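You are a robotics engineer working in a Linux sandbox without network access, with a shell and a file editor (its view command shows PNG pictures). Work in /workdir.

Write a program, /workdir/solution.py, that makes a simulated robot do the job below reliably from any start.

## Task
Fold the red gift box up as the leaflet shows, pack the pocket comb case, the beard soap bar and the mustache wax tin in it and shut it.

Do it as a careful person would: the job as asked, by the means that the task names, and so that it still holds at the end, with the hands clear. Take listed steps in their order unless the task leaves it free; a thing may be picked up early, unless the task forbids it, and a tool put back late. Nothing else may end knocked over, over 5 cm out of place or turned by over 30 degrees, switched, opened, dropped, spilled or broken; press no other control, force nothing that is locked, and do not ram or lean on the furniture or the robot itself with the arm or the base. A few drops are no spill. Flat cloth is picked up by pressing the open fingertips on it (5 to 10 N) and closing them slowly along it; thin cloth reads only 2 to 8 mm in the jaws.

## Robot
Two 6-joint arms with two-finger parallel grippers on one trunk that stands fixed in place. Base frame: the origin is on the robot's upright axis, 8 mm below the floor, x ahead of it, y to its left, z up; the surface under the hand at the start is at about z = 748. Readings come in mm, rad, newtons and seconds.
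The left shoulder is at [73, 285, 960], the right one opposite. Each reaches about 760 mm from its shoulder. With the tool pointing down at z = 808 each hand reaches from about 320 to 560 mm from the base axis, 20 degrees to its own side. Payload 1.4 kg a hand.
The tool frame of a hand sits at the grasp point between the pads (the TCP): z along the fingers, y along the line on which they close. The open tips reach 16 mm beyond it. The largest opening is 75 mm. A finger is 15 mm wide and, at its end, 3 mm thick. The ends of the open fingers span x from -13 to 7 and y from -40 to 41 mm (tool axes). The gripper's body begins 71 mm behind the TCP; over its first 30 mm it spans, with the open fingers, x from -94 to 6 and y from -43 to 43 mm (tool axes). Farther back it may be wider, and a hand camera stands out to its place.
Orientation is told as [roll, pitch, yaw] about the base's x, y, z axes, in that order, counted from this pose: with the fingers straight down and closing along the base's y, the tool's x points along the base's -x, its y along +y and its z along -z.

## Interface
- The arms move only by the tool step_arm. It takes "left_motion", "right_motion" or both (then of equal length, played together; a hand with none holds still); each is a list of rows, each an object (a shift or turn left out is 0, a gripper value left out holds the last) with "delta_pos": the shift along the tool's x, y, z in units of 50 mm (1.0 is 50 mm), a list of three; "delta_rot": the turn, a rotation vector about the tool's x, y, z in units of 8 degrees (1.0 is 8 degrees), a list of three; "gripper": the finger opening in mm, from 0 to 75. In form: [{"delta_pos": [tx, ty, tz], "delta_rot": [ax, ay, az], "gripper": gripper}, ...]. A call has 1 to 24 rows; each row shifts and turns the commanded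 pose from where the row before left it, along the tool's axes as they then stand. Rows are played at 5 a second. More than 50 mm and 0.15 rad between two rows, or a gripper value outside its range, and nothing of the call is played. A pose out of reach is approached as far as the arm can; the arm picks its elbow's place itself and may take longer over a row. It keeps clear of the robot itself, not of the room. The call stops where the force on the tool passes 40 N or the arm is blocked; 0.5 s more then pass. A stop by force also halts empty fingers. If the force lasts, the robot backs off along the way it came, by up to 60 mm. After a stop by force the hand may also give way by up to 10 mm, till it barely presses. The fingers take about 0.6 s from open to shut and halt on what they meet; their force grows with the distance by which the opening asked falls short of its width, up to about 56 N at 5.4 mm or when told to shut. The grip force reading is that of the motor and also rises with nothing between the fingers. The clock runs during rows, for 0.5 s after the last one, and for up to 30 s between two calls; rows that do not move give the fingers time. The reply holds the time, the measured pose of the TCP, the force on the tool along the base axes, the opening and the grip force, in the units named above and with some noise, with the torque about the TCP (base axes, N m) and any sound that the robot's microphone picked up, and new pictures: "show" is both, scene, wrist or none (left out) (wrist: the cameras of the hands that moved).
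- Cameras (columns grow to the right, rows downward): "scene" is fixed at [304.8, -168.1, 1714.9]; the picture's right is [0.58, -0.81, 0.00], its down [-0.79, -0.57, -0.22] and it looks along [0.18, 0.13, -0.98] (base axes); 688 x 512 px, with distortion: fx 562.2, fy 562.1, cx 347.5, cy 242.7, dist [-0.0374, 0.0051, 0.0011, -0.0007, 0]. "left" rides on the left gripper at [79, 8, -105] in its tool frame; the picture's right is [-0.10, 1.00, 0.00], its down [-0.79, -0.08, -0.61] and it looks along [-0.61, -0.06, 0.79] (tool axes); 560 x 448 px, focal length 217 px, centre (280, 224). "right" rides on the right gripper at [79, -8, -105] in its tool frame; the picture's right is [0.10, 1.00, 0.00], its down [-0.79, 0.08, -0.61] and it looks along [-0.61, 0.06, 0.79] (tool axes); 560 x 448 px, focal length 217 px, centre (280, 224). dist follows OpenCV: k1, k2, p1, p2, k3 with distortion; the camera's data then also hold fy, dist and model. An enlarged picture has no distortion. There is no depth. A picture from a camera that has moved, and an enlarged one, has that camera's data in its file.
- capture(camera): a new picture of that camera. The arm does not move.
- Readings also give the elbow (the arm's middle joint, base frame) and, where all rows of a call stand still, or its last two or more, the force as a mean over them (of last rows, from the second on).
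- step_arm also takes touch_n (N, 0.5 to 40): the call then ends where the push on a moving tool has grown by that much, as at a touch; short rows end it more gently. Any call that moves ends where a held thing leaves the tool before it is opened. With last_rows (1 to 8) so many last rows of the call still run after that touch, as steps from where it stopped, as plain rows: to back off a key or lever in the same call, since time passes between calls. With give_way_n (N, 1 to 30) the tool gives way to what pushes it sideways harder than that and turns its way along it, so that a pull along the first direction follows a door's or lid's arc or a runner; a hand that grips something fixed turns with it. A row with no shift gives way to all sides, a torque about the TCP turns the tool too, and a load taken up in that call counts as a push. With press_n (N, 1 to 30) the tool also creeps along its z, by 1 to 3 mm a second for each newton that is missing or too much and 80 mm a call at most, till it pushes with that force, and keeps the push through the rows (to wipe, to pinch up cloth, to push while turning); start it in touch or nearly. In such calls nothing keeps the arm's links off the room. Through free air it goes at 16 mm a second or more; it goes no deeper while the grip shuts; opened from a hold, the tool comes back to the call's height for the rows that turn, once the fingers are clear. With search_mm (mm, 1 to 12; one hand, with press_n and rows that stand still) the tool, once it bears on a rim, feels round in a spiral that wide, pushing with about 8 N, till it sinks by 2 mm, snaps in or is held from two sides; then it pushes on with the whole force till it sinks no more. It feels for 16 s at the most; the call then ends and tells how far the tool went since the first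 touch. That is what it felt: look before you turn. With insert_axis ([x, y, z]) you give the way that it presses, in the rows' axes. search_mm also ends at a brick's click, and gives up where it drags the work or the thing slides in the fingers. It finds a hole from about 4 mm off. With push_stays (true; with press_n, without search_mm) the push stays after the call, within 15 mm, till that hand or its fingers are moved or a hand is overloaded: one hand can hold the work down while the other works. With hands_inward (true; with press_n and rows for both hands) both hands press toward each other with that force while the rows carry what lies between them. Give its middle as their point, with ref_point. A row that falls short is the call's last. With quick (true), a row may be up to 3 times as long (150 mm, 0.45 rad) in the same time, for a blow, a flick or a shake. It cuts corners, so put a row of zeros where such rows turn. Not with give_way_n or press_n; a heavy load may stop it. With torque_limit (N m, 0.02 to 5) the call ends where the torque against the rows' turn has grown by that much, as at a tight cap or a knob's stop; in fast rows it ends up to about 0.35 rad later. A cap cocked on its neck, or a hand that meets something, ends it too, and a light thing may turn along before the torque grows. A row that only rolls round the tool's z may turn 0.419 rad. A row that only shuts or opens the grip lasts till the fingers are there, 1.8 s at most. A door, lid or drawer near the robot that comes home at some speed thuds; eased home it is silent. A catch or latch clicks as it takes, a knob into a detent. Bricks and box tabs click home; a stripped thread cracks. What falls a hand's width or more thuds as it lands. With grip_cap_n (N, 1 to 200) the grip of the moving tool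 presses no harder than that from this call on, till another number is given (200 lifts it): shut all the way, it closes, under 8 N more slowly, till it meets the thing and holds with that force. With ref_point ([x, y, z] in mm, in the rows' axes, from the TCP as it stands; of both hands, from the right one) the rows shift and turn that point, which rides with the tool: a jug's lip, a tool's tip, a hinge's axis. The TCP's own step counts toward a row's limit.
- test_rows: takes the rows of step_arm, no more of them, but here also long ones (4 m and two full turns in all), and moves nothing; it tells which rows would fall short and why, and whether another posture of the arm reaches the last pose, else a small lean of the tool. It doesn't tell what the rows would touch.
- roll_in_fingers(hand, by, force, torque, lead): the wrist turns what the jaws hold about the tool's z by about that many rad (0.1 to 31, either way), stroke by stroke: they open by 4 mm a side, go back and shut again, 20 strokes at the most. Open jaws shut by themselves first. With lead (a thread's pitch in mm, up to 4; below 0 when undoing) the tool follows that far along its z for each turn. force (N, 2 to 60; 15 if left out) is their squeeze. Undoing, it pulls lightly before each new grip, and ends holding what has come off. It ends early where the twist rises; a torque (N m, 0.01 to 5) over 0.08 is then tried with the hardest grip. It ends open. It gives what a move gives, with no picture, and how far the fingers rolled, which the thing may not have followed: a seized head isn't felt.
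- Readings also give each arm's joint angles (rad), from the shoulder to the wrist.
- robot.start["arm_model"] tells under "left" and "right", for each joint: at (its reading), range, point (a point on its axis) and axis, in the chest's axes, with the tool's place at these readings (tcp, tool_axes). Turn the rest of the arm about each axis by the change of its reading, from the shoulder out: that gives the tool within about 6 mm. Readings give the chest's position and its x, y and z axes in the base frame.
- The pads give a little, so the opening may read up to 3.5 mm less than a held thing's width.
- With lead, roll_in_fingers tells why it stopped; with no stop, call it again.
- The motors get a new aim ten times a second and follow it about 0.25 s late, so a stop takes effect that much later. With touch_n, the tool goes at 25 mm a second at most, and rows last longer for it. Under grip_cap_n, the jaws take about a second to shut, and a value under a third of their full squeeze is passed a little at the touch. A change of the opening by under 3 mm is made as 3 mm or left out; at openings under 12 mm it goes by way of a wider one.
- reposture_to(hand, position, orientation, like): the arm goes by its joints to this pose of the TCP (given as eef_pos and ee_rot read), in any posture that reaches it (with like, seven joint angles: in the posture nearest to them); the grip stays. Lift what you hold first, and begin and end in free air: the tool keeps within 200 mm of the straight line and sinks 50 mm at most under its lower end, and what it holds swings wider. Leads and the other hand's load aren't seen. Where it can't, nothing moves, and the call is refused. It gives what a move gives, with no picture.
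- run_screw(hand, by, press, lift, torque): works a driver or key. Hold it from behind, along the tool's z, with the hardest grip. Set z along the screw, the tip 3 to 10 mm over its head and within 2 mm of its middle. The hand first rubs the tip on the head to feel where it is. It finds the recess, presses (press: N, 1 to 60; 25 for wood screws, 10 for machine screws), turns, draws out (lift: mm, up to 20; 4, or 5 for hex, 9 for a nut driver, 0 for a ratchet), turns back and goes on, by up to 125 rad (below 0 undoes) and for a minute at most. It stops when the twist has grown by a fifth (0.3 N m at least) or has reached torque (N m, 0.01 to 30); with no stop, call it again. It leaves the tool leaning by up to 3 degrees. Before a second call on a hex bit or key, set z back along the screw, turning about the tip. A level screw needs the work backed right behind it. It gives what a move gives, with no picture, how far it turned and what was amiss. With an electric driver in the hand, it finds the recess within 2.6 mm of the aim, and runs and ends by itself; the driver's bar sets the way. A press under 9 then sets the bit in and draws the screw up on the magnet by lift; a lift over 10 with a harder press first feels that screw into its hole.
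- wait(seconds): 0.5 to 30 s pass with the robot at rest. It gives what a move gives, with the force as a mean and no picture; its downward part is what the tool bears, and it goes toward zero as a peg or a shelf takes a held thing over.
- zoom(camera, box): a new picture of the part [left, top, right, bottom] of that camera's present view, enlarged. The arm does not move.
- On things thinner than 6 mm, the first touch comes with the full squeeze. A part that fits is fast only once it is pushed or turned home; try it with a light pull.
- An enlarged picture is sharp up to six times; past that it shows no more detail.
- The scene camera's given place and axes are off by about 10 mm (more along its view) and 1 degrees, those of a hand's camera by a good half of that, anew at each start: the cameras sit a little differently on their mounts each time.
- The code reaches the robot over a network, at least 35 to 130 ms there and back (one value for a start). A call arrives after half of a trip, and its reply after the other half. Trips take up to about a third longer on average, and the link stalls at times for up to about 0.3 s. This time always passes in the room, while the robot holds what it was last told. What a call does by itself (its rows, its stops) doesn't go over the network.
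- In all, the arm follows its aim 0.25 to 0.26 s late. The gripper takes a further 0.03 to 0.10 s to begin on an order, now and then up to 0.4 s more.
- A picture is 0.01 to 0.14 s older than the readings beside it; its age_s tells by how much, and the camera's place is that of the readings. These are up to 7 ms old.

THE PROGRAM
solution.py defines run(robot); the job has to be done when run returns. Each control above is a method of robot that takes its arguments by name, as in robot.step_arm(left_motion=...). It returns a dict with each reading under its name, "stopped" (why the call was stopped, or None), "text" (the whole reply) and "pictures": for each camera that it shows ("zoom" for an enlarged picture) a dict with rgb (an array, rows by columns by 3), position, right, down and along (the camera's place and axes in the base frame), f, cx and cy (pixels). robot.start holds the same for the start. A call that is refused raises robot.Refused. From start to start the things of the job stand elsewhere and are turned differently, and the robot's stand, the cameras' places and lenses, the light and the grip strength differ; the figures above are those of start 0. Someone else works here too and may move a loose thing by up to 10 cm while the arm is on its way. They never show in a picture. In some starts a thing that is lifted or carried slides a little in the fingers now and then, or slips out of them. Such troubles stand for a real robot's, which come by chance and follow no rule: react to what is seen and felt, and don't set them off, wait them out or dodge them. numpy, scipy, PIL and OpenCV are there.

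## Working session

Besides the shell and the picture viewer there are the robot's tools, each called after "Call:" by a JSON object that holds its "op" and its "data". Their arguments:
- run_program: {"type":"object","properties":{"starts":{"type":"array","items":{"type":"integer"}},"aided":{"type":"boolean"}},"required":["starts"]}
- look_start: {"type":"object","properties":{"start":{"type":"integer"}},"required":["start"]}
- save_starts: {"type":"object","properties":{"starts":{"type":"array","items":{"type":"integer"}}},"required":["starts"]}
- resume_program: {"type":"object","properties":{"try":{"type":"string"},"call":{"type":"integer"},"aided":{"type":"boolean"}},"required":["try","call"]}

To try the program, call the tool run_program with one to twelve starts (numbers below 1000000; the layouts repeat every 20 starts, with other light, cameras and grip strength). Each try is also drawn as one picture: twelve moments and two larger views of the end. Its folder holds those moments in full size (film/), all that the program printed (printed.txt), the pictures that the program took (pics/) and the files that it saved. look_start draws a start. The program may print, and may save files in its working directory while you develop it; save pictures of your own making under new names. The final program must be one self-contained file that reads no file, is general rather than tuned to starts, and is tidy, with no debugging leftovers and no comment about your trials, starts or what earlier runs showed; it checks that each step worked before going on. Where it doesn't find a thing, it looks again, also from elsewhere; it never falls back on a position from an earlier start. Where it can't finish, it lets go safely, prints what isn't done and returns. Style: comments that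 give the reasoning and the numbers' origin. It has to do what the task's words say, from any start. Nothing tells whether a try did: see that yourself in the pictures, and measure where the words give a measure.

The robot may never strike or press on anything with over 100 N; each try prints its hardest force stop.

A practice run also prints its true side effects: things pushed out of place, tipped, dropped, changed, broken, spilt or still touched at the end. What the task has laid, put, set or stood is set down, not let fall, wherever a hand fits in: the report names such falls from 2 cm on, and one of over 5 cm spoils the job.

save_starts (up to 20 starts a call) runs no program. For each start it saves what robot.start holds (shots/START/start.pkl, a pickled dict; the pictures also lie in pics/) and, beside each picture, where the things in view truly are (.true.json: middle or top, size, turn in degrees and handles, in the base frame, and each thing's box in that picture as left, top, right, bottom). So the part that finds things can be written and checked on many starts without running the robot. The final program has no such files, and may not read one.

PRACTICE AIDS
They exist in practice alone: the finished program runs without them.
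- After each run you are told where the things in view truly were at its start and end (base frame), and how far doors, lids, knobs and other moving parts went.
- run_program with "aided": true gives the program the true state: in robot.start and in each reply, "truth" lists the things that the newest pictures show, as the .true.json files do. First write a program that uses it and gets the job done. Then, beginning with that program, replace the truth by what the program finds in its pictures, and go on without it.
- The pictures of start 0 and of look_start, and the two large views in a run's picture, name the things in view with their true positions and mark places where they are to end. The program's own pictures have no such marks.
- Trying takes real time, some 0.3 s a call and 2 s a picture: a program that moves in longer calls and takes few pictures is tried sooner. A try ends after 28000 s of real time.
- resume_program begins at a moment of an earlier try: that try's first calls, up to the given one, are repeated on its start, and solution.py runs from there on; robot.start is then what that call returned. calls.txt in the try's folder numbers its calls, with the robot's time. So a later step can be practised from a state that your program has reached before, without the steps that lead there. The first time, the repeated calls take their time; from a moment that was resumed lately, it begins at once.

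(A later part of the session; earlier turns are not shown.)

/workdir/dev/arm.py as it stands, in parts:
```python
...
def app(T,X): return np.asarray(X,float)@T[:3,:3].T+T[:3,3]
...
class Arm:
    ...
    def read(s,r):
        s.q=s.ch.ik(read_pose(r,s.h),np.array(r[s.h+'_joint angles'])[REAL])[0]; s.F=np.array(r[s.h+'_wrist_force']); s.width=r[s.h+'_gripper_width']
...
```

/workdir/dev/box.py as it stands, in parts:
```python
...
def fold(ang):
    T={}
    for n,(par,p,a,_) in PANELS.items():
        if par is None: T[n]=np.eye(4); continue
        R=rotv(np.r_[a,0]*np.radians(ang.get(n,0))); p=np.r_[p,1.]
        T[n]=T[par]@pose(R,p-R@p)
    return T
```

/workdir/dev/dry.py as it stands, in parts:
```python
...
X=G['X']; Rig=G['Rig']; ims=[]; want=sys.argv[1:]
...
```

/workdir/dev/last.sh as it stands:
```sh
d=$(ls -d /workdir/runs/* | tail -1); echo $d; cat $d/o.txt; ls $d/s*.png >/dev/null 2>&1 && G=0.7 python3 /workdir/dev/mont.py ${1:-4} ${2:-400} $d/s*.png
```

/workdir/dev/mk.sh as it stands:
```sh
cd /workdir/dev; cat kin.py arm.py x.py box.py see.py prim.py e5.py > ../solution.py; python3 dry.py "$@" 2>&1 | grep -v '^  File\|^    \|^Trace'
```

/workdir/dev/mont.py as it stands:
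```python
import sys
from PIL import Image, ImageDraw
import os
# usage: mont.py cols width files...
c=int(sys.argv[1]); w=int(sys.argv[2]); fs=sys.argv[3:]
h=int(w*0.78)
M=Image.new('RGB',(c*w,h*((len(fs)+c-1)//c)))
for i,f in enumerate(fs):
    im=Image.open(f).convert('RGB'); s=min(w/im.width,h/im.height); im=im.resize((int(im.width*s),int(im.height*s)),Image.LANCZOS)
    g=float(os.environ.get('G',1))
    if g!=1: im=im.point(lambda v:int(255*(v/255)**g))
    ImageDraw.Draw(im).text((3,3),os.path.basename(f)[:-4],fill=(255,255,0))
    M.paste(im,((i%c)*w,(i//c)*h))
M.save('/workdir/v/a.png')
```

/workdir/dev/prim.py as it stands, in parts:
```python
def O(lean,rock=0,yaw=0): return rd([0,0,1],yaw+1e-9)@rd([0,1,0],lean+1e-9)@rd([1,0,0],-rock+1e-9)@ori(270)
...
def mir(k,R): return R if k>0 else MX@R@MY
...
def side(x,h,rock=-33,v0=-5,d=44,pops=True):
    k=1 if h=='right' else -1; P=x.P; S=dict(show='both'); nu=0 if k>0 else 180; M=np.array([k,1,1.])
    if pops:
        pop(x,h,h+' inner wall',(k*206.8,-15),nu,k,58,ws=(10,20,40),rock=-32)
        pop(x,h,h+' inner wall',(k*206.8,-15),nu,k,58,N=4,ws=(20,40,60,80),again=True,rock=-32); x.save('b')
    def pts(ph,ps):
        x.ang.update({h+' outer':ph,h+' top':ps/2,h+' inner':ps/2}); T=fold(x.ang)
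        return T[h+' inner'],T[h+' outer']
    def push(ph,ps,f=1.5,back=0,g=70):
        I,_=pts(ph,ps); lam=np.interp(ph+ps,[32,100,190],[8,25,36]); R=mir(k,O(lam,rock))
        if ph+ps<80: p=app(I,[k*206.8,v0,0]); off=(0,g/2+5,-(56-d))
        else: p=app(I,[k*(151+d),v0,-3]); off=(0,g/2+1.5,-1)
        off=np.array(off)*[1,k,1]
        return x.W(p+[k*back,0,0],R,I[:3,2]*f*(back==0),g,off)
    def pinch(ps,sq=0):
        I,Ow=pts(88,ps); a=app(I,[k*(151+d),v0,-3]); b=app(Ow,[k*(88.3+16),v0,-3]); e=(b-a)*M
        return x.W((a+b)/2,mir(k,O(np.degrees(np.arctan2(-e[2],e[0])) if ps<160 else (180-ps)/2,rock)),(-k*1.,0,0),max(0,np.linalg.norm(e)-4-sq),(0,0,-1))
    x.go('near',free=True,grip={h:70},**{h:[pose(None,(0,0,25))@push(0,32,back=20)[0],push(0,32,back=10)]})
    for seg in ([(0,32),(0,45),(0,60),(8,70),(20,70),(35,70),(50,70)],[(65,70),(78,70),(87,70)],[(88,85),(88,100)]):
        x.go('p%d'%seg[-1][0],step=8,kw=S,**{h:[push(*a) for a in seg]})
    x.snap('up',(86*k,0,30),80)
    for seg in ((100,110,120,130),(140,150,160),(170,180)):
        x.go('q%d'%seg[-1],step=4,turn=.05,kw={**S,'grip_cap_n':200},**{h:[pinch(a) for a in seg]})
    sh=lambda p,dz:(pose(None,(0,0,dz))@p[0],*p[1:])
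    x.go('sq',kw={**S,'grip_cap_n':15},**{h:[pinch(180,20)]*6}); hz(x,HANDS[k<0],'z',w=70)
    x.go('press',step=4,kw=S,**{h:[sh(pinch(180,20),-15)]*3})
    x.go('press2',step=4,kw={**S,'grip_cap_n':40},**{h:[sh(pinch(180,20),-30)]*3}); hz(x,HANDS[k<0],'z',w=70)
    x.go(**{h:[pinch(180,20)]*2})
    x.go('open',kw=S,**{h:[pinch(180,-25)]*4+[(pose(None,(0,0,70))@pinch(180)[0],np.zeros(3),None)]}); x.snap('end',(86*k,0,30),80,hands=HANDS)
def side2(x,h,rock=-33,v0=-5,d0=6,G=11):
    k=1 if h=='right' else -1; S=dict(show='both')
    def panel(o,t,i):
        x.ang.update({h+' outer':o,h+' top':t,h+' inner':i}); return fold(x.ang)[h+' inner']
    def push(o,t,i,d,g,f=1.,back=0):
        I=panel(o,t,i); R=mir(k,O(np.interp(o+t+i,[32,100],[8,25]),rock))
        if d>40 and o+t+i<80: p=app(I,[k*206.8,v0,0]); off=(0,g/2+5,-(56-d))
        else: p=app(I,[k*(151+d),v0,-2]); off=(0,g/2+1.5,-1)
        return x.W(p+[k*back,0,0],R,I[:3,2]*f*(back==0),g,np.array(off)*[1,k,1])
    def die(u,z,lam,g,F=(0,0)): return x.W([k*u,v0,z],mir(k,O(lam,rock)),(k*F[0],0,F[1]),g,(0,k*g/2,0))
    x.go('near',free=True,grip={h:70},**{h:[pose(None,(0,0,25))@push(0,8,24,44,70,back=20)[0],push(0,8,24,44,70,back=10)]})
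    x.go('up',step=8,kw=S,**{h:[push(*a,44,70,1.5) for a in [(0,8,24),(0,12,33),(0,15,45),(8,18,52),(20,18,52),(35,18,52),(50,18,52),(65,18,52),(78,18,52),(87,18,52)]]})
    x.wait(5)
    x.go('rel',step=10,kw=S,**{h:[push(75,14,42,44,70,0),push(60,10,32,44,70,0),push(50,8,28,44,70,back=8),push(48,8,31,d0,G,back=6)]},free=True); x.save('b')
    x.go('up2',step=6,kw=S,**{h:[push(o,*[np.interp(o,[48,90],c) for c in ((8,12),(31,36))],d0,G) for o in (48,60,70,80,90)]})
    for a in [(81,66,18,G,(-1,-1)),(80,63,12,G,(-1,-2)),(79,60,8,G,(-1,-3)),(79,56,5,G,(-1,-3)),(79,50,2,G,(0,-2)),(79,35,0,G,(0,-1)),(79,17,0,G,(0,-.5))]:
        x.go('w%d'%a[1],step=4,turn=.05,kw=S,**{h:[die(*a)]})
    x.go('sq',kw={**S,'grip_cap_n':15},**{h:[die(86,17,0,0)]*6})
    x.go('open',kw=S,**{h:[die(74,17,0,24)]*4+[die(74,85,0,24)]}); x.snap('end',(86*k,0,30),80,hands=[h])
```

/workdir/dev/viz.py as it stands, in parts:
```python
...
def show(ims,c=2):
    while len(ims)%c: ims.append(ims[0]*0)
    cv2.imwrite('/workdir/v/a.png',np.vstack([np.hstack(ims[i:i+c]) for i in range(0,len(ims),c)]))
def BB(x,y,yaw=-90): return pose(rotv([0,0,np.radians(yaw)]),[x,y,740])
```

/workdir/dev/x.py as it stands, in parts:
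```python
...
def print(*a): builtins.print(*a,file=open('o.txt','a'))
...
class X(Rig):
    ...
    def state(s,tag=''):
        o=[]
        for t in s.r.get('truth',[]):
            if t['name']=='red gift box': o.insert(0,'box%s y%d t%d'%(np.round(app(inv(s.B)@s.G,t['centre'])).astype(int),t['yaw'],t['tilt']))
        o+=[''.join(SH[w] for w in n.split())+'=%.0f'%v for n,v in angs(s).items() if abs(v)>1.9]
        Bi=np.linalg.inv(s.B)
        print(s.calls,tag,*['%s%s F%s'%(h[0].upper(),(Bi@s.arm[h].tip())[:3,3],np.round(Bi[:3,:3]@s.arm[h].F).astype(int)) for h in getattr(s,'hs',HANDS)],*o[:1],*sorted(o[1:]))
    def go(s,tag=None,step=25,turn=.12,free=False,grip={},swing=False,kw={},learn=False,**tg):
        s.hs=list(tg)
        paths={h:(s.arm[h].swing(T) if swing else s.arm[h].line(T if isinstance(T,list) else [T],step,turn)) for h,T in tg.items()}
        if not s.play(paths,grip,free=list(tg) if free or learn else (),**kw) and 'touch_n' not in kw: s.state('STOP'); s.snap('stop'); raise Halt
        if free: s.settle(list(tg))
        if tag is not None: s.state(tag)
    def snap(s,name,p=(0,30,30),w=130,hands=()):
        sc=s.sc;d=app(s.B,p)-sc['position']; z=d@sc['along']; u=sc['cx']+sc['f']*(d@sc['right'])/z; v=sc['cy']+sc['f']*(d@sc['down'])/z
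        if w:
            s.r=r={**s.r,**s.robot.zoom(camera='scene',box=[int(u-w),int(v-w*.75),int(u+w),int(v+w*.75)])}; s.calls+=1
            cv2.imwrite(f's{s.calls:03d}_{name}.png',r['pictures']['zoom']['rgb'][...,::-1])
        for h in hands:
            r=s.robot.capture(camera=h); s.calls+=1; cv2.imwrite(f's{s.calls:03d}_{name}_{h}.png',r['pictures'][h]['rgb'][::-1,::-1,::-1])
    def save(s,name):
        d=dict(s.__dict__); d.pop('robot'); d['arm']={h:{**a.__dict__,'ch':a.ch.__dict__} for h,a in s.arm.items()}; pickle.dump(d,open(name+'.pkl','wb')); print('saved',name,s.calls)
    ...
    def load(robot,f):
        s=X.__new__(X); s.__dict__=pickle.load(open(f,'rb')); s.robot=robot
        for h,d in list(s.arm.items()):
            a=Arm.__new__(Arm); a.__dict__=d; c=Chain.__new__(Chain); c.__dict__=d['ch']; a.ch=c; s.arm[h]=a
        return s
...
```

```bash
cd /workdir; sh dev/last.sh 2 560 | sed 's/box.*Lfe=-15//'
```

```text
/workdir/runs/056_start2
218 near R[248.7   2.4  14.7] F[1 0 1]  Rbe=95 Rfe=93 Riw=28 Rwt=7 bw=87 fw=88
220 up R[83.4 -5.  66.8] F[ 1 -1  1]  Rbe=95 Rfe=93 Riw=55 Rlg=-2 Row=88 Rwt=18 bw=87 fw=88
226 rel R[142.9  -3.6  52.1] F[0 0 0]  Rbe=95 Rfe=93 Riw=30 Rlg=-2 Row=48 Rwt=8 bw=87 fw=88
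saved b 226
227 up2 R[94.4 -4.4 66.2] F[ 4 -2  3]  Rbe=95 Rfe=94 Riw=32 Rlg=-2 Row=91 Rwt=14 bw=87 fw=88
228 w66 R[91.8 -4.8 66.5] F[ 5 -4  6]  Rbe=101 Rfe=104 Riw=38 Rlg=-2 Row=91 Rwt=22 bw=87 fw=88
229 w63 R[89.7 -4.6 65.4] F[ 5 -3  8]  Rbe=105 Rfe=108 Riw=40 Rlg=-2 Row=91 Rwt=38 bw=87 fw=87
230 w60 R[87.6 -4.7 62.7] F[ 3 -3  8]  Rbe=106 Rfe=108 Riw=34 Rlg=-2 Row=91 Rwt=76 bw=87 fw=87
231 w56 R[87.1 -4.8 62.4] F[ 5 -5 10]  Rbe=106 Rfe=109 Riw=28 Rlg=-2 Row=91 Rwt=79 bw=86 fw=87
232 w50 R[87.5 -4.4 62.3] F[ 4 -5 12]  Rbe=106 Rfe=109 Riw=22 Rlg=-2 Row=91 Rwt=82 bw=86 fw=87
233 w35 R[88.  -2.9 60.8] F[  5 -11  22]  Rbe=106 Rfe=110 Riw=6 Rlg=-2 Row=91 Rwt=91 bw=86 fw=87
  !! 234 ['stopped in row 5 (right hand): the force on the tool passed its limit at 40 N (the readings are from after the stop); the commanded pose is now the measured one']
234 STOP R[86.6  5.8 64.1] F[ 0 -2  5]  Rbe=106 Rfe=100 Riw=11 Rlg=-2 Row=91 Rwt=90 bw=87 fw=87
```

```bash
cd /workdir/dev; python3 - <<'E'
s=open('prim.py').read()
s=s.replace("def side2(x,h,rock=-33,v0=-5,d0=6,G=11)","def side2(x,h,rock=-33,v0=-5,d0=6,G=11,first=True)")
a=s.index("    x.go('near'",s.index('def side2')); b=s.index("    x.go('up2'")
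s=s[:a]+"    if first:\n"+''.join('    '+l+'\n' for l in s[a:b].splitlines())+s[b:]
s=s.replace("(79,35,0,G,(0,-1)),(79,17,0,G,(0,-.5))]","(79,50,2,G,(0,-2)),(79,50,2,G,(0,-2)),(77,64,10,G,(-1,0)),(74,64,15,20,(-1,0)),(74,54,12,20,(0,0)),(75,44,8,16,(0,-1)),(75,30,3,16,(0,-1)),(75,17,0,16,(0,-.5))]")
open('prim.py','w').write(s)
E
cat > e5.py <<'E'
def run(robot):
    x=X.load(robot,'/workdir/runs/056_start2/b.pkl')
    side2(x,'right',first=False); x.save('a')
E
sh mk.sh | grep WARN
```

```text
(no output)
```

Call:
{"op": "resume_program", "data": {"try": "056_start2", "call": 226, "aided": true}}

```text
start 2: the program ran to its end; ended at 431 s after 18 calls; force stops 0; side effects: gift box is still touched; gift box right inner is still touched; picture: runs/057_start2/film.png
truly, at the start (base frame, mm): red gift box middle [294.0, -11.0, 740.0], turned -96.0 degrees; pocket comb case middle [451.0, -274.0, 747.0], turned 103.0 degrees; red gift box inside top [298.0, -12.0, 741.0], turned -96.0 degrees; beard soap bar middle [376.0, -442.0, 749.0], turned -41.0 degrees; mustache wax tin middle [416.0, 338.0, 748.0], turned 178.0 degrees; red gift box front wall middle [210.0, -2.0, 740.0], turned to 0.0 degrees (shut 90.0, open 0.0); red gift box left outer wall middle [306.0, 106.0, 740.0], turned to -0.0 degrees (shut 90.0, open 0.0); red gift box left front ear middle [223.0, 107.0, 740.0], turned to -0.0 degrees (shut 90.0, open 0.0); red gift box left wall top middle [310.0, 137.0, 740.0], turned to 0.0 degrees (shut 90.0, open 0.0); red gift box right wall top middle [279.0, -159.0, 740.0], turned to 0.0 degrees (shut 90.0, open 0.0); red gift box right inner wall middle [276.0, -190.0, 740.0], turned to 0.0 degrees (shut 90.0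, open 0.0); red gift box back wall middle [379.0, -20.0, 740.0], turned to -0.0 degrees (shut 90.0, open 0.0); red gift box right outer wall middle [282.0, -128.0, 740.0], turned to -0.0 degrees (shut 90.0, open 0.0); red gift box left back ear middle [389.0, 90.0, 740.0], turned to 0.0 degrees (shut 90.0, open 0.0); red gift box left inner wall middle [313.0, 167.0, 740.0], turned to 0.0 degrees (shut 90.0, open 0.0); red gift box right back ear middle [366.0, -130.0, 740.0], turned to 0.0 degrees (shut 90.0, open 0.0)
truly, at the end (base frame, mm): red gift box middle [395.0, 0.0, 740.0], turned -85.0 degrees; pocket comb case middle [451.0, -274.0, 747.0], turned 103.0 degrees; red gift box inside top [399.0, 0.0, 741.0], turned -85.0 degrees; beard soap bar middle [376.0, -442.0, 749.0], turned -41.0 degrees; mustache wax tin middle [416.0, 338.0, 748.0], turned 178.0 degrees; red gift box right inner wall middle [403.0, -88.0, 813.0], turned to 19.1 degrees (shut 90.0, open 0.0); red gift box right wall top middle [405.0, -112.0, 795.0], turned to 61.0 degrees (shut 90.0, open 0.0); red gift box front wall middle [338.0, -5.0, 769.0], turned to 86.0 degrees (shut 90.0, open 0.0); red gift box right front ear middle [369.0, -87.0, 769.0], turned to 92.9 degrees (shut 90.0, open 0.0); red gift box right outer wall middle [404.0, -101.0, 767.0], turned to 64.1 degrees (shut 90.0, open 0.0); red gift box left outer wall middle [385.0, 117.0, 740.0], turned to 0.0 degrees (shut 90.0, open 0.0); red gift box back wall middle [453.0, 5.0, 769.0], turned to 86.0 degrees (shut 90.0, open 0.0); red gift box left front ear middle [322.0, 104.0, 767.0], turned to -14.8 degrees (shut 90.0, open 0.0); red gift box right lid wing middle [468.0, -96.0, 855.0], turned to -2.3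 degrees (shut 90.0, open 0.0); red gift box right back ear middle [436.0, -81.0, 769.0], turned to 94.8 degrees (shut 90.0, open 0.0); red gift box left back ear middle [454.0, 114.0, 767.0], turned to -24.6 degrees (shut 90.0, open 0.0)
truly, parts that move: red gift box front wall turns from 90 (shut) to 0 (open) degrees: 0 at the start, 0 to 87.8 on the way, 86 at the end; red gift box left outer wall turns from 90 (shut) to 0 (open) degrees: -0 at the start, -0 to -0 on the way, 0 at the end; red gift box left front ear turns from 90 (shut) to 0 (open) degrees: -0 at the start, -14.8 to -0 on the way, -14.8 at the end; red gift box left wall top turns from 90 (shut) to 0 (open) degrees: 0 at the start, 0 to 0 on the way, 0 at the end; red gift box right wall top turns from 90 (shut) to 0 (open) degrees: 0 at the start, 0 to 93.7 on the way, 61 at the end; red gift box right inner wall turns from 90 (shut) to 0 (open) degrees: 0 at the start, -3.3 to 54.8 on the way, 19.1 at the end; red gift box back wall turns from 90 (shut) to 0 (open) degrees: -0 at the start, -0 to 86.9 on the way, 86 at the end; red gift box right outer wall turns from 90 (shut) to 0 (open) degrees: -0 at the start, -0 to 92 on the way, 64.1 at the end
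```

```bash
cd /workdir; sh dev/last.sh 2 560 | sed 's/box.*Lfe=-15//'
```

```text
/workdir/runs/057_start2
227 up2 R[94.3 -4.2 66.1] F[ 4 -2  3]  Rbe=95 Rfe=94 Riw=32 Rlg=-2 Row=91 Rwt=14 bw=87 fw=88
228 w66 R[92.  -4.8 66.4] F[ 5 -3  5]  Rbe=100 Rfe=104 Riw=39 Rlg=-2 Row=91 Rwt=22 bw=87 fw=88
229 w63 R[89.2 -4.6 65.3] F[ 5 -4  8]  Rbe=105 Rfe=109 Riw=40 Rlg=-2 Row=91 Rwt=43 bw=87 fw=87
230 w60 R[87.3 -4.9 62.8] F[ 4 -3  9]  Rbe=106 Rfe=109 Riw=34 Rlg=-2 Row=91 Rwt=75 bw=87 fw=87
231 w56 R[87.  -4.9 62.4] F[ 5 -4 11]  Rbe=106 Rfe=109 Riw=29 Rlg=-2 Row=91 Rwt=78 bw=86 fw=87
232 w50 R[87.1 -4.3 62.3] F[ 4 -6 14]  Rbe=106 Rfe=109 Riw=22 Rlg=-2 Row=91 Rwt=82 bw=86 fw=87
233 w50 R[87.2 -4.2 62.2] F[ 4 -5 12]  Rbe=106 Rfe=109 Riw=22 Rlg=-2 Row=91 Rwt=82 bw=86 fw=87
234 w50 R[87.2 -4.2 62.2] F[ 4 -5 13]  Rbe=106 Rfe=109 Riw=22 Rlg=-2 Row=91 Rwt=82 bw=86 fw=87
235 w64 R[79.6 -3.4 66.7] F[-1 -1  2]  Rbe=97 Rfe=98 Riw=28 Rlg=-2 Row=91 Rwt=57 bw=86 fw=87
236 w64 R[77.2 -2.3 68.8] F[0 0 2]  Rbe=95 Rfe=94 Riw=29 Rlg=-2 Row=91 Rwt=51 bw=86 fw=87
237 w54 R[78.9  0.2 65.7] F[ 2 -4  9]  Rbe=95 Rfe=95 Riw=29 Rlg=-2 Row=91 Rwt=53 bw=86 fw=87
238 w44 R[79.   0.4 63.2] F[ 5 -7 18]  Rbe=107 Rfe=111 Riw=29 Rlg=-2 Row=91 Rwt=68 bw=86 fw=87
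239 w30 R[77.9  1.8 61. ] F[  6 -13  25]  Rbe=115 Rfe=117 Riw=23 Rlg=-2 Row=92 Rwt=77 bw=86 fw=86
240 w17 R[76.   7.4 56.8] F[  4 -13  28]  Rbe=115 Rfe=117 Riw=12 Rlg=-2 Row=92 Rwt=84 bw=86 fw=86
241 sq R[78.  12.2 60.3] F[  4 -10  24]  Rbe=116 Rfe=117 Riw=-3 Rlg=-2 Row=92 Rwt=94 bw=86 fw=86
242 open R[90.  -3.2 87.9] F[0 0 0]  Rbe=95 Rfe=93 Riw=19 Rlg=-2 Row=64 Rwt=61 bw=86 fw=86
saved a 244
```

```bash
cd /workdir/dev; python3 - <<'E'
s=open('prim.py').read()
a=s.index("    x.go('up2'"); b=s.index("    x.go('sq'",a)
s=s[:a]+'''    x.go(free=True,**{h:[push(48,8,31,d0,G,back=8)]})
    x.go('up2',step=6,kw=S,**{h:[push(o,*[np.interp(o,[48,90],c) for c in ((8,12),(31,38))],d0,G,.7) for o in (48,60,70,80,89)]})
    for a in [(75,64,32,G,(-.7,-1)),(75,60,30,G,(-.7,-2)),(75,56,26,G-3,(-.7,-2)),(75,50,18,G-3,(-.7,-1.5)),(75,40,8,G-3,(-.7,-1)),(75,17,0,G-3,(-.7,-.5))]:
        x.go('w%d'%a[1],step=3,turn=.05,kw=S,**{h:[die(*a)]})
'''+s[b:]
s=s.replace("d0=6,G=11","d0=11,G=17").replace("O(np.interp(o+t+i,[32,100],[8,25]),rock)","O(np.interp(o+t+i,[32,100,140],[8,25,35]),rock)")
open('prim.py','w').write(s)
E
sh mk.sh | grep WARN
```

```text
(no output)
```

Call:
{"op": "resume_program", "data": {"try": "056_start2", "call": 226, "aided": true}}

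```text
start 2: the program ran to its end; ended at 430 s after 17 calls; force stops 0; side effects: gift box is still touched; gift box right inner is still touched; picture: runs/058_start2/film.png
truly, at the start (base frame, mm): red gift box middle [294.0, -11.0, 740.0], turned -96.0 degrees; pocket comb case middle [451.0, -274.0, 747.0], turned 103.0 degrees; red gift box inside top [298.0, -12.0, 741.0], turned -96.0 degrees; beard soap bar middle [376.0, -442.0, 749.0], turned -41.0 degrees; mustache wax tin middle [416.0, 338.0, 748.0], turned 178.0 degrees; red gift box front wall middle [210.0, -2.0, 740.0], turned to 0.0 degrees (shut 90.0, open 0.0); red gift box left outer wall middle [306.0, 106.0, 740.0], turned to -0.0 degrees (shut 90.0, open 0.0); red gift box left front ear middle [223.0, 107.0, 740.0], turned to -0.0 degrees (shut 90.0, open 0.0); red gift box left wall top middle [310.0, 137.0, 740.0], turned to 0.0 degrees (shut 90.0, open 0.0); red gift box right wall top middle [279.0, -159.0, 740.0], turned to 0.0 degrees (shut 90.0, open 0.0); red gift box right inner wall middle [276.0, -190.0, 740.0], turned to 0.0 degrees (shut 90.0, open 0.0); red gift box back wall middle [379.0, -20.0, 740.0], turned to -0.0 degrees (shut 90.0, open 0.0); red gift box right outer wall middle [282.0, -128.0, 740.0], turned to -0.0 degrees (shut 90.0, open 0.0); red gift box left back ear middle [389.0, 90.0, 740.0], turned to 0.0 degrees (shut 90.0, open 0.0); red gift box left inner wall middle [313.0, 167.0, 740.0], turned to 0.0 degrees (shut 90.0, open 0.0); red gift box right back ear middle [366.0, -130.0, 740.0], turned to 0.0 degrees (shut 90.0, open 0.0)
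truly, at the end (base frame, mm): red gift box middle [389.0, -2.0, 740.0], turned -89.0 degrees; pocket comb case middle [451.0, -274.0, 747.0], turned 103.0 degrees; red gift box inside top [393.0, -2.0, 741.0], turned -89.0 degrees; beard soap bar middle [376.0, -442.0, 749.0], turned -41.0 degrees; mustache wax tin middle [416.0, 338.0, 748.0], turned 178.0 degrees; red gift box right inner wall middle [390.0, -93.0, 806.0], turned to 36.6 degrees (shut 90.0, open 0.0); red gift box right wall top middle [391.0, -120.0, 792.0], turned to 59.2 degrees (shut 90.0, open 0.0); red gift box front wall middle [332.0, -3.0, 769.0], turned to 87.7 degrees (shut 90.0, open 0.0); red gift box right front ear middle [358.0, -89.0, 769.0], turned to 89.2 degrees (shut 90.0, open 0.0); red gift box right outer wall middle [391.0, -106.0, 765.0], turned to 58.1 degrees (shut 90.0, open 0.0); red gift box back wall middle [447.0, -1.0, 769.0], turned to 86.7 degrees (shut 90.0, open 0.0); red gift box left outer wall middle [387.0, 115.0, 740.0], turned to 0.0 degrees (shut 90.0, open 0.0); red gift box right lid wing middle [453.0, -103.0, 855.0], turned to -2.3 degrees (shut 90.0, open 0.0); red gift box right back ear middle [423.0, -88.0, 769.0], turned to 89.2 degrees (shut 90.0, open 0.0); red gift box left front ear middle [324.0, 107.0, 768.0], turned to -14.8 degrees (shut 90.0, open 0.0); red gift box left back ear middle [455.0, 107.0, 767.0], turned to -24.6 degrees (shut 90.0, open 0.0)
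truly, parts that move: red gift box front wall turns from 90 (shut) to 0 (open) degrees: 0 at the start, 0 to 87.8 on the way, 87.7 at the end; red gift box left outer wall turns from 90 (shut) to 0 (open) degrees: -0 at the start, -0 to -0 on the way, 0 at the end; red gift box left front ear turns from 90 (shut) to 0 (open) degrees: -0 at the start, -14.8 to -0 on the way, -14.8 at the end; red gift box left wall top turns from 90 (shut) to 0 (open) degrees: 0 at the start, 0 to 0 on the way, 0 at the end; red gift box right wall top turns from 90 (shut) to 0 (open) degrees: 0 at the start, 0 to 98.4 on the way, 59.2 at the end; red gift box right inner wall turns from 90 (shut) to 0 (open) degrees: 0 at the start, 0 to 65.9 on the way, 36.6 at the end; red gift box back wall turns from 90 (shut) to 0 (open) degrees: -0 at the start, -0 to 86.9 on the way, 86.7 at the end; red gift box right outer wall turns from 90 (shut) to 0 (open) degrees: -0 at the start, -0 to 90.9 on the way, 58.1 at the end
```

```bash
cd /workdir; sh dev/last.sh 2 560 | sed 's/box.*Lfe=-15//'
```

```text
/workdir/runs/058_start2
232 up2 R[94.4 -2.6 65.8] F[2 0 2]  Rbe=95 Rfe=93 Riw=34 Rlg=-2 Row=90 Rwt=12 bw=87 fw=88
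233 w64 R[82.6 -2.2 62.4] F[ 2 -1  4]  Rbe=102 Rfe=108 Riw=45 Rlg=-2 Row=91 Rwt=44 bw=87 fw=88
234 w60 R[82.4 -2.2 59.4] F[ 4 -2  5]  Rbe=102 Rfe=108 Riw=53 Rlg=-2 Row=91 Rwt=49 bw=87 fw=88
235 w56 R[82.8 -2.3 57.3] F[ 6 -5 10]  Rbe=102 Rfe=107 Riw=59 Rlg=-2 Row=91 Rwt=60 bw=87 fw=88
236 w50 R[81.6 -1.6 56.9] F[ 7 -6 15]  Rbe=101 Rfe=106 Riw=59 Rlg=-2 Row=91 Rwt=61 bw=87 fw=88
  !! 237 ['stopped in row 4 (right hand): the held thing left the tool; the commanded pose is now the measured one']
238 w40 R[80.8  0.4 43.5] F[2 1 2]  Rbe=93 Rfe=93 Riw=65 Rlg=-2 Row=90 Rwt=94 bw=87 fw=88
239 w17 R[79.9  1.7 33.2] F[ 5 -6 12]  Rbe=92 Rfe=92 Riw=64 Rlg=-2 Row=90 Rwt=98 bw=87 fw=88
240 sq R[80.2  1.8 33.5] F[ 2 -3 10]  Rbe=92 Rfe=93 Riw=66 Rlg=-2 Row=90 Rwt=97 bw=87 fw=88
241 open R[82.6 -5.8 84.2] F[ 0  0 -2]  Rbe=89 Rfe=89 Riw=37 Rlg=-2 Row=58 Rwt=59 bw=87 fw=88
saved a 243
```

```bash
cd /workdir; ls runs/058_start2/pics | tail -30; tail -12 runs/058_start2/calls.txt | cut -c1-220
```

```text
291_right.json
291_right.png
291_scene.json
291_scene.png
292_right.json
292_right.png
292_scene.json
292_scene.png
293_left.json
293_left.png
293_right.json
293_right.png
293_scene.json
293_scene.png
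294_right.json
294_right.png
294_scene.json
294_scene.png
295_right.json
295_right.png
295_scene.json
295_scene.png
296_right.json
296_right.png
296_scene.json
296_scene.png
297_zoom.json
297_zoom.png
298_right.json
298_right.png
232 416.3 s step_arm
233 417.9 s step_arm
234 418.9 s step_arm
235 420.4 s step_arm
236 421.6 s step_arm
237 423.4 s step_arm
238 424.1 s step_arm
239 426.4 s step_arm
240 428.2 s step_arm
241 430.2 s step_arm
242 430.2 s zoom
243 430.3 s capture
```

```bash
cd /workdir; cat > dev/wr.py <<'E'
# wr.py files... : wrist pictures, upright, cropped round the fingertips
import sys,cv2,numpy as np,os
W=int(os.environ.get('W',110)); ims=[]
for f in sys.argv[1:]:
    im=cv2.imread(f)[::-1,::-1]; c=(280,240); im=im[c[1]-int(W*.8):c[1]+int(W*.8),c[0]-W:c[0]+W]
    im=cv2.resize(im,(520,416),interpolation=cv2.INTER_CUBIC); im=(255*(im/255.)**.6).astype('u1'); cv2.putText(im,os.path.basename(f),(3,14),0,.5,(0,255,255)); ims.append(im)
while len(ims)%3 and len(ims)>3: ims.append(ims[0]*0)
cv2.imwrite('/workdir/v/a.png',np.vstack([np.hstack(ims[i:i+3]) for i in range(0,len(ims),3)]))
E
python3 dev/wr.py runs/058_start2/pics/29{2,3,5}_right.png
```

```text
(no output)
```

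View /workdir/v/a.png

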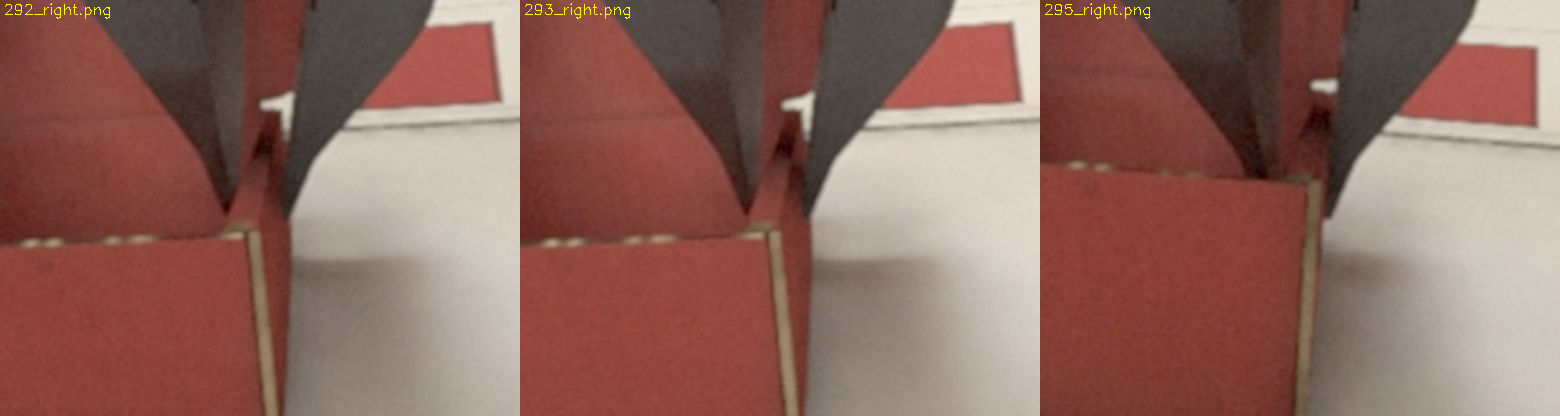

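```bash
cd /workdir; python3 - <<'E'
import pickle
f=open('runs/058_start2/jl.pkl','rb')
while True:
    try: c,j,t=pickle.load(f)
    except EOFError: break
    if c in (240,):
        for a in t:
            if 'right' in a['name'] or a['name'] in('red gift box','red gift box front wall'): print({k:v for k,v in a.items() if k not in ('boxes','box','pictures')})
E
python3 -c "
import json;d=json.load(open('/workdir/shots/2/pics/000_scene.true.json'))
d=d if isinstance(d,list) else d.get('things',d)
for a in d:
    if 'right inner' in a['name'] or 'right wall top' in a['name'] or 'right outer' in a['name']: print(a)"
```

```text
{'name': 'red gift box', 'centre': [389.0, -2.0, 740.0], 'size': [176.0, 112.0, 2.0], 'yaw': -89.0, 'tilt': 0, 'foot_top_z': [739.0, 741.0]}
{'name': 'red gift box right wall top', 'centre': [390.0, -87.0, 798.0], 'moves': 'turns', 'axis': [-1.0, -0.02, 0.0], 'pivot': [390.0, -90.0, 798.0], 'now': 97.3, 'shut_open': [90.0, 0.0]}
{'name': 'red gift box right inner wall', 'centre': [390.0, -77.0, 770.0], 'handles': [[390.0, -71.0, 750.0]], 'moves': 'turns', 'axis': [-1.0, -0.02, 0.0], 'pivot': [390.0, -85.0, 798.0], 'now': 65.7, 'shut_open': [90.0, 0.0]}
{'name': 'red gift box right outer wall', 'centre': [390.0, -90.0, 770.0], 'moves': 'turns', 'axis': [-1.0, -0.02, 0.0], 'pivot': [390.0, -90.0, 740.0], 'now': 90.5, 'shut_open': [90.0, 0.0]}
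{'name': 'red gift box right front ear', 'centre': [358.0, -87.0, 769.0], 'handles': [[377.0, -86.0, 766.0]], 'moves': 'turns', 'axis': [-0.04, 0.0, 1.0], 'pivot': [333.0, -89.0, 770.0], 'now': 92.8, 'shut_open': [90.0, 0.0]}
{'name': 'red gift box right back ear', 'centre': [423.0, -87.0, 769.0], 'handles': [[404.0, -86.0, 766.0]], 'moves': 'turns', 'axis': [-0.06, 0.0, -1.0], 'pivot': [448.0, -87.0, 770.0], 'now': 92.2, 'shut_open': [90.0, 0.0]}
{'name': 'red gift box front wall', 'centre': [332.0, -3.0, 769.0], 'moves': 'turns', 'axis': [-0.02, 1.0, 0.0], 'pivot': [333.0, -3.0, 740.0], 'now': 87.7, 'shut_open': [90.0, 0.0]}
{'name': 'red gift box right lid wing', 'centre': [453.0, -103.0, 855.0], 'handles': [[454.0, -123.0, 866.0]], 'moves': 'turns', 'axis': [-0.03, 0.0, -1.0], 'pivot': [451.0, -81.0, 852.0], 'now': -2.3, 'shut_open': [90.0, 0.0]}
{'name': 'red gift box right wall top', 'centre': [279.0, -159.0, 740.0], 'moves': 'turns', 'axis': [-0.99, 0.1, 0.0], 'pivot': [279.0, -157.0, 740.0], 'now': 0.0, 'shut_open': [90.0, 0.0]}
{'name': 'red gift box right inner wall', 'centre': [276.0, -190.0, 740.0], 'handles': [[274.0, -211.0, 740.0]], 'moves': 'turns', 'axis': [-0.99, 0.1, 0.0], 'pivot': [279.0, -162.0, 740.0], 'now': 0.0, 'shut_open': [90.0, 0.0], 'box': [339, 374, 348, 388]}
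{'name': 'red gift box right outer wall', 'centre': [282.0, -128.0, 740.0], 'moves': 'turns', 'axis': [-0.99, 0.1, 0.0], 'pivot': [285.0, -99.0, 740.0], 'now': -0.0, 'shut_open': [90.0, 0.0], 'box': [315, 320, 366, 371]}
```

```bash
cd /workdir; python3 - <<'E'
import cv2,numpy as np
a=cv2.imread('runs/054_start2/s222_up.png'); print(a.shape); h,w=a.shape[:2]; s=w/560
a=a[int(100*s):int(250*s),int(140*s):int(320*s)]
b=cv2.imread('runs/058_start2/s243_end_right.png')[200:390,190:420]
c=cv2.imread('runs/058_start2/pics/295_scene.png')[180:380,230:470]
cv2.imwrite('v/a.png',np.hstack([cv2.resize(i,(540,450),interpolation=cv2.INTER_CUBIC) for i in (a,b,c)]))
E
```

```text
(510, 688, 3)
```

View /workdir/v/a.png

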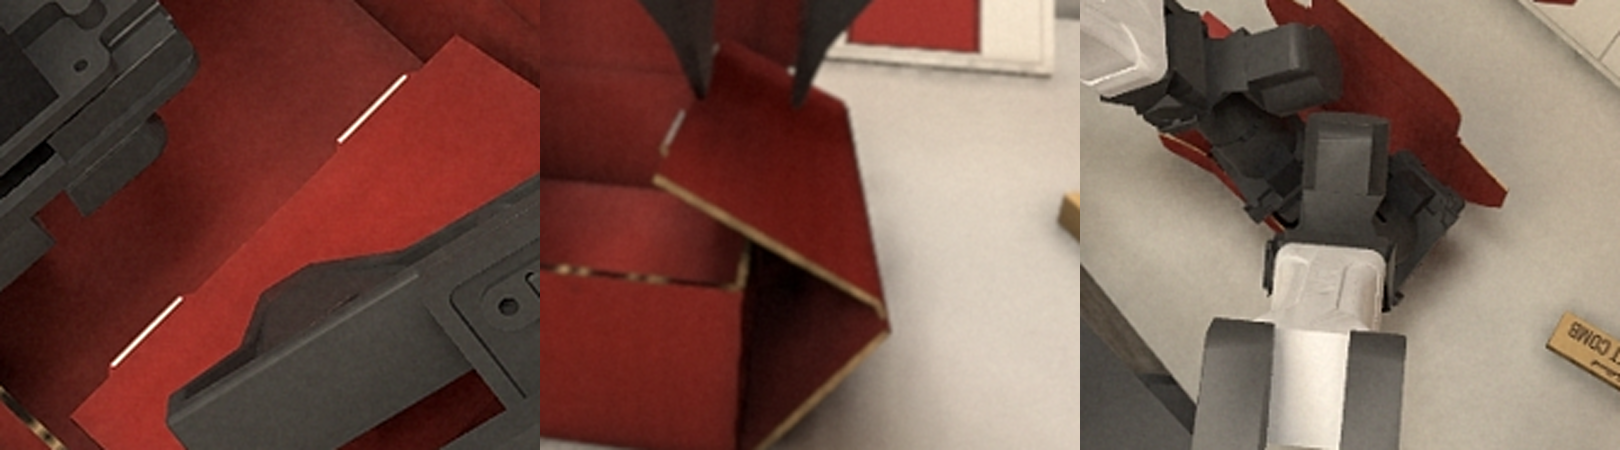

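```bash
cd /workdir/dev; cat >> prim.py <<'E'
def shut(x,h,rock=-33,v0=-5,d=46):
    k=1 if h=='right' else -1; S=dict(show='both'); M=np.array([k,1,1.])
    def pinch(o,t,i,r,sq=0,f=1.):
        x.ang.update({h+' outer':o,h+' top':t,h+' inner':i}); T=fold(x.ang); a=app(T[h+' inner'],[k*(151+d),v0,0]); b=app(T[h+' outer'],[k*(88.3+r),v0,0]); e=(b-a)*M
        return x.W((a+b)/2,mir(k,O(np.degrees(np.arctan2(-e[2],e[0])) if t+i<160 else (180-t-i)/4,rock)),(-k*f,0,0),np.clip(np.linalg.norm(e)-sq,0,75))
    def die(u,z,lam,g,F=(0,0)): return x.W([k*u,v0,z],mir(k,O(lam,rock)),(k*F[0],0,F[1]),g,(0,-k*g/2,0))
    x.go('a',step=10,kw=S,**{h:[die(110,75,20,60),die(128,62,25,70),die(124,40,25,70)]})
    x.go('b',step=6,kw=S,**{h:[die(105,40,25,70,(-.5,0)),die(89,38,20,55,(-1,0))]})
    for seg in ([(90,75,45,25)],[(90,85,55,19),(90,88,65,16)],[(90,85,80,15)],[(90,72,108,15)]):
        x.go('q',step=4,turn=.05,kw={**S,'grip_cap_n':200},**{h:[pinch(*a) for a in seg]})
    x.go('sq',kw={**S,'grip_cap_n':15},**{h:[pinch(90,72,108,15,20)]*6})
    x.go('open',kw=S,**{h:[pinch(90,72,108,15,-15,0)]*4}); x.go('up',**{h:[die(96,85,0,21)]}); x.snap('end',(86*k,0,30),80,hands=[h])
E
cat > e5.py <<'E'
def run(robot):
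    x=X.load(robot,'/workdir/runs/058_start2/a.pkl')
    shut(x,'right'); x.save('a')
E
sed -i "s/'%s%s F%s'%(h\[0\].upper(),(Bi@s.arm\[h\].tip())\[:3,3\],/'%s%s g%.0f F%s'%(h[0].upper(),(Bi@s.arm[h].tip())[:3,3],s.arm[h].width,/" x.py
sh mk.sh | grep WARN
```

```text
(no output)
```

Call:
{"op": "resume_program", "data": {"try": "058_start2", "call": 243, "aided": true}}

```text
start 2: the program ran to its end; ended at 444 s after 11 calls; force stops 0; side effects: gift box is still touched; picture: runs/059_start2/film.png
truly, at the start (base frame, mm): red gift box middle [294.0, -11.0, 740.0], turned -96.0 degrees; pocket comb case middle [451.0, -274.0, 747.0], turned 103.0 degrees; red gift box inside top [298.0, -12.0, 741.0], turned -96.0 degrees; beard soap bar middle [376.0, -442.0, 749.0], turned -41.0 degrees; mustache wax tin middle [416.0, 338.0, 748.0], turned 178.0 degrees; red gift box front wall middle [210.0, -2.0, 740.0], turned to 0.0 degrees (shut 90.0, open 0.0); red gift box left outer wall middle [306.0, 106.0, 740.0], turned to -0.0 degrees (shut 90.0, open 0.0); red gift box left front ear middle [223.0, 107.0, 740.0], turned to -0.0 degrees (shut 90.0, open 0.0); red gift box left wall top middle [310.0, 137.0, 740.0], turned to 0.0 degrees (shut 90.0, open 0.0); red gift box right wall top middle [279.0, -159.0, 740.0], turned to 0.0 degrees (shut 90.0, open 0.0); red gift box right inner wall middle [276.0, -190.0, 740.0], turned to 0.0 degrees (shut 90.0, open 0.0); red gift box back wall middle [379.0, -20.0, 740.0], turned to -0.0 degrees (shut 90.0, open 0.0); red gift box right outer wall middle [282.0, -128.0, 740.0], turned to -0.0 degrees (shut 90.0, open 0.0); red gift box left back ear middle [389.0, 90.0, 740.0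], turned to 0.0 degrees (shut 90.0, open 0.0); red gift box left inner wall middle [313.0, 167.0, 740.0], turned to 0.0 degrees (shut 90.0, open 0.0); red gift box right back ear middle [366.0, -130.0, 740.0], turned to 0.0 degrees (shut 90.0, open 0.0)
truly, at the end (base frame, mm): red gift box middle [389.0, 2.0, 740.0], turned -89.0 degrees; pocket comb case middle [451.0, -274.0, 747.0], turned 103.0 degrees; red gift box inside top [393.0, 2.0, 741.0], turned -89.0 degrees; beard soap bar middle [376.0, -442.0, 749.0], turned -41.0 degrees; mustache wax tin middle [416.0, 338.0, 748.0], turned 178.0 degrees; red gift box front wall middle [330.0, 1.0, 769.0], turned to 83.5 degrees (shut 90.0, open 0.0); red gift box right inner wall middle [391.0, -131.0, 797.0], turned to 31.7 degrees (shut 90.0, open 0.0); red gift box right front ear middle [356.0, -84.0, 770.0], turned to 91.0 degrees (shut 90.0, open 0.0); red gift box back wall middle [448.0, 3.0, 769.0], turned to 83.4 degrees (shut 90.0, open 0.0); red gift box left outer wall middle [387.0, 119.0, 740.0], turned to 0.0 degrees (shut 90.0, open 0.0); red gift box right back ear middle [425.0, -81.0, 770.0], turned to 94.7 degrees (shut 90.0, open 0.0); red gift box right wall top middle [391.0, -139.0, 768.0], turned to 51.6 degrees (shut 90.0, open 0.0); red gift box right outer wall middle [391.0, -113.0, 753.0], turned to 25.4 degrees (shut 90.0, open 0.0); red gift box right lid wing middle [460.0, -99.0, 854.0], turned to -2.3 degrees (shut 90.0, open 0.0); red gift box left front ear middle [322.0, 111.0, 767.0], turned to -14.8 degrees (shut 90.0, open 0.0); red gift box left back ear middle [457.0, 111.0, 766.0], turned to -24.6 degrees (shut 90.0, open 0.0)
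truly, parts that move: red gift box front wall turns from 90 (shut) to 0 (open) degrees: 0 at the start, 0 to 87.8 on the way, 83.5 at the end; red gift box left outer wall turns from 90 (shut) to 0 (open) degrees: -0 at the start, -0 to -0 on the way, 0 at the end; red gift box left front ear turns from 90 (shut) to 0 (open) degrees: -0 at the start, -14.8 to -0 on the way, -14.8 at the end; red gift box left wall top turns from 90 (shut) to 0 (open) degrees: 0 at the start, 0 to 0 on the way, 0 at the end; red gift box right wall top turns from 90 (shut) to 0 (open) degrees: 0 at the start, 0 to 102.2 on the way, 51.6 at the end; red gift box right inner wall turns from 90 (shut) to 0 (open) degrees: 0 at the start, 0 to 65.9 on the way, 31.7 at the end; red gift box back wall turns from 90 (shut) to 0 (open) degrees: -0 at the start, -0 to 86.9 on the way, 83.4 at the end; red gift box right outer wall turns from 90 (shut) to 0 (open) degrees: -0 at the start, -0 to 90.9 on the way, 25.4 at the end
```

```bash
cd /workdir; sh dev/last.sh 2 560 | sed 's/box.*Lfe=-15//'
```

```text
/workdir/runs/059_start2
244 a R[103.7  -2.2  51.3] g70 F[4 0 4]  Rbe=89 Rfe=89 Riw=31 Rlg=-2 Row=27 Rwt=93 bw=87 fw=88
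245 b R[63.3 -1.9 49.1] g57 F[2 0 1]  Rbe=112 Rfe=112 Riw=51 Rlg=-2 Row=22 Rwt=99 bw=86 fw=86
246 q R[58.3 -2.  36.7] g48 F[ 0 -1  2]  Rbe=118 Rfe=118 Riw=60 Rlg=-2 Row=22 Rwt=101 bw=84 fw=84
247 q R[62.  -4.4 21.1] g28 F[ 1 -1  0]  Rbe=112 Rfe=111 Riw=62 Rlg=-2 Row=20 Rwt=102 bw=83 fw=83
248 q R[62.  -4.2 20.4] g18 F[-1  1  1]  Rbe=104 Rfe=105 Riw=59 Rlg=-2 Row=19 Rwt=97 bw=83 fw=83
249 q R[73.2 -2.8 17.5] g6 F[1 0 1]  Rbe=95 Rfe=99 Riw=54 Rlg=-2 Row=10 Rwt=90 bw=83 fw=83
250 sq R[79.9 -2.6 16.9] g1 F[ 2 -1  4]  Rbe=95 Rfe=91 Riw=35 Rlg=-2 Row=26 Rwt=58 bw=83 fw=84
251 open R[80.9 -5.2 15.3] g21 F[0 0 1]  Rbe=95 Rfe=91 Riw=32 Rlg=-2 Row=24 Rwt=53 bw=83 fw=84
252 up R[83.  -7.7 83.7] g21 F[0 1 0]  Rbe=95 Rfe=91 Riw=32 Rlg=-2 Row=25 Rwt=52 bw=83 fw=84
saved a 254
```

```bash
cd /workdir/dev; python3 - <<'E'
s=open('prim.py').read()
s=s.replace("[die(110,75,20,60),die(128,62,25,70),die(124,40,25,70)]","[die(100,100,10,40),die(135,85,35,70),die(130,60,45,70),die(122,38,45,70)]")
s=s.replace("[die(105,40,25,70,(-.5,0)),die(89,38,20,55,(-1,0))]","[die(105,38,42,65,(-.5,0)),die(89,38,22,55,(-1,0))]")
open('prim.py','w').write(s)
E
sh mk.sh | grep WARN
```

```text
(no output)
```

Call:
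{"op": "resume_program", "data": {"try": "058_start2", "call": 243, "aided": true}}

```text
start 2: the program ran to its end; ended at 446 s after 11 calls; force stops 0; side effects: gift box is still touched; picture: runs/060_start2/film.png
truly, at the start (base frame, mm): red gift box middle [294.0, -11.0, 740.0], turned -96.0 degrees; pocket comb case middle [451.0, -274.0, 747.0], turned 103.0 degrees; red gift box inside top [298.0, -12.0, 741.0], turned -96.0 degrees; beard soap bar middle [376.0, -442.0, 749.0], turned -41.0 degrees; mustache wax tin middle [416.0, 338.0, 748.0], turned 178.0 degrees; red gift box front wall middle [210.0, -2.0, 740.0], turned to 0.0 degrees (shut 90.0, open 0.0); red gift box left outer wall middle [306.0, 106.0, 740.0], turned to -0.0 degrees (shut 90.0, open 0.0); red gift box left front ear middle [223.0, 107.0, 740.0], turned to -0.0 degrees (shut 90.0, open 0.0); red gift box left wall top middle [310.0, 137.0, 740.0], turned to 0.0 degrees (shut 90.0, open 0.0); red gift box right wall top middle [279.0, -159.0, 740.0], turned to 0.0 degrees (shut 90.0, open 0.0); red gift box right inner wall middle [276.0, -190.0, 740.0], turned to 0.0 degrees (shut 90.0, open 0.0); red gift box back wall middle [379.0, -20.0, 740.0], turned to -0.0 degrees (shut 90.0, open 0.0); red gift box right outer wall middle [282.0, -128.0, 740.0], turned to -0.0 degrees (shut 90.0, open 0.0); red gift box left back ear middle [389.0, 90.0, 740.0], turned to 0.0 degrees (shut 90.0, open 0.0); red gift box left inner wall middle [313.0, 167.0, 740.0], turned to 0.0 degrees (shut 90.0, open 0.0); red gift box right back ear middle [366.0, -130.0, 740.0], turned to 0.0 degrees (shut 90.0, open 0.0)
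truly, at the end (base frame, mm): red gift box middle [395.0, 17.0, 740.0], turned -85.0 degrees; pocket comb case middle [451.0, -274.0, 747.0], turned 103.0 degrees; red gift box inside top [399.0, 17.0, 741.0], turned -85.0 degrees; beard soap bar middle [376.0, -442.0, 749.0], turned -41.0 degrees; mustache wax tin middle [416.0, 338.0, 748.0], turned 178.0 degrees; red gift box right inner wall middle [405.0, -91.0, 806.0], turned to 35.2 degrees (shut 90.0, open 0.0); red gift box front wall middle [337.0, 12.0, 769.0], turned to 85.4 degrees (shut 90.0, open 0.0); red gift box right wall top middle [406.0, -112.0, 783.0], turned to 55.1 degrees (shut 90.0, open 0.0); red gift box right front ear middle [369.0, -75.0, 770.0], turned to 82.4 degrees (shut 90.0, open 0.0); red gift box back wall middle [453.0, 22.0, 769.0], turned to 86.4 degrees (shut 90.0, open 0.0); red gift box right outer wall middle [405.0, -92.0, 761.0], turned to 44.5 degrees (shut 90.0, open 0.0); red gift box left outer wall middle [385.0, 134.0, 740.0], turned to 0.0 degrees (shut 90.0, open 0.0); red gift box left front ear middle [321.0, 121.0, 767.0], turned to -14.7 degrees (shut 90.0, open 0.0); red gift box right back ear middle [435.0, -64.0, 769.0], turned to 93.9 degrees (shut 90.0, open 0.0); red gift box right lid wing middle [467.0, -79.0, 855.0], turned to -2.3 degrees (shut 90.0, open 0.0); red gift box left back ear middle [453.0, 131.0, 767.0], turned to -24.6 degrees (shut 90.0, open 0.0)
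truly, parts that move: red gift box front wall turns from 90 (shut) to 0 (open) degrees: 0 at the start, 0 to 88 on the way, 85.4 at the end; red gift box left outer wall turns from 90 (shut) to 0 (open) degrees: -0 at the start, -0 to -0 on the way, 0 at the end; red gift box left front ear turns from 90 (shut) to 0 (open) degrees: -0 at the start, -14.8 to -0 on the way, -14.7 at the end; red gift box left wall top turns from 90 (shut) to 0 (open) degrees: 0 at the start, 0 to 0 on the way, 0 at the end; red gift box right wall top turns from 90 (shut) to 0 (open) degrees: 0 at the start, 0 to 72 on the way, 55.1 at the end; red gift box right inner wall turns from 90 (shut) to 0 (open) degrees: 0 at the start, 0 to 65.1 on the way, 35.2 at the end; red gift box back wall turns from 90 (shut) to 0 (open) degrees: -0 at the start, -0 to 86.7 on the way, 86.4 at the end; red gift box right outer wall turns from 90 (shut) to 0 (open) degrees: -0 at the start, -0 to 58.1 on the way, 44.5 at the end
```

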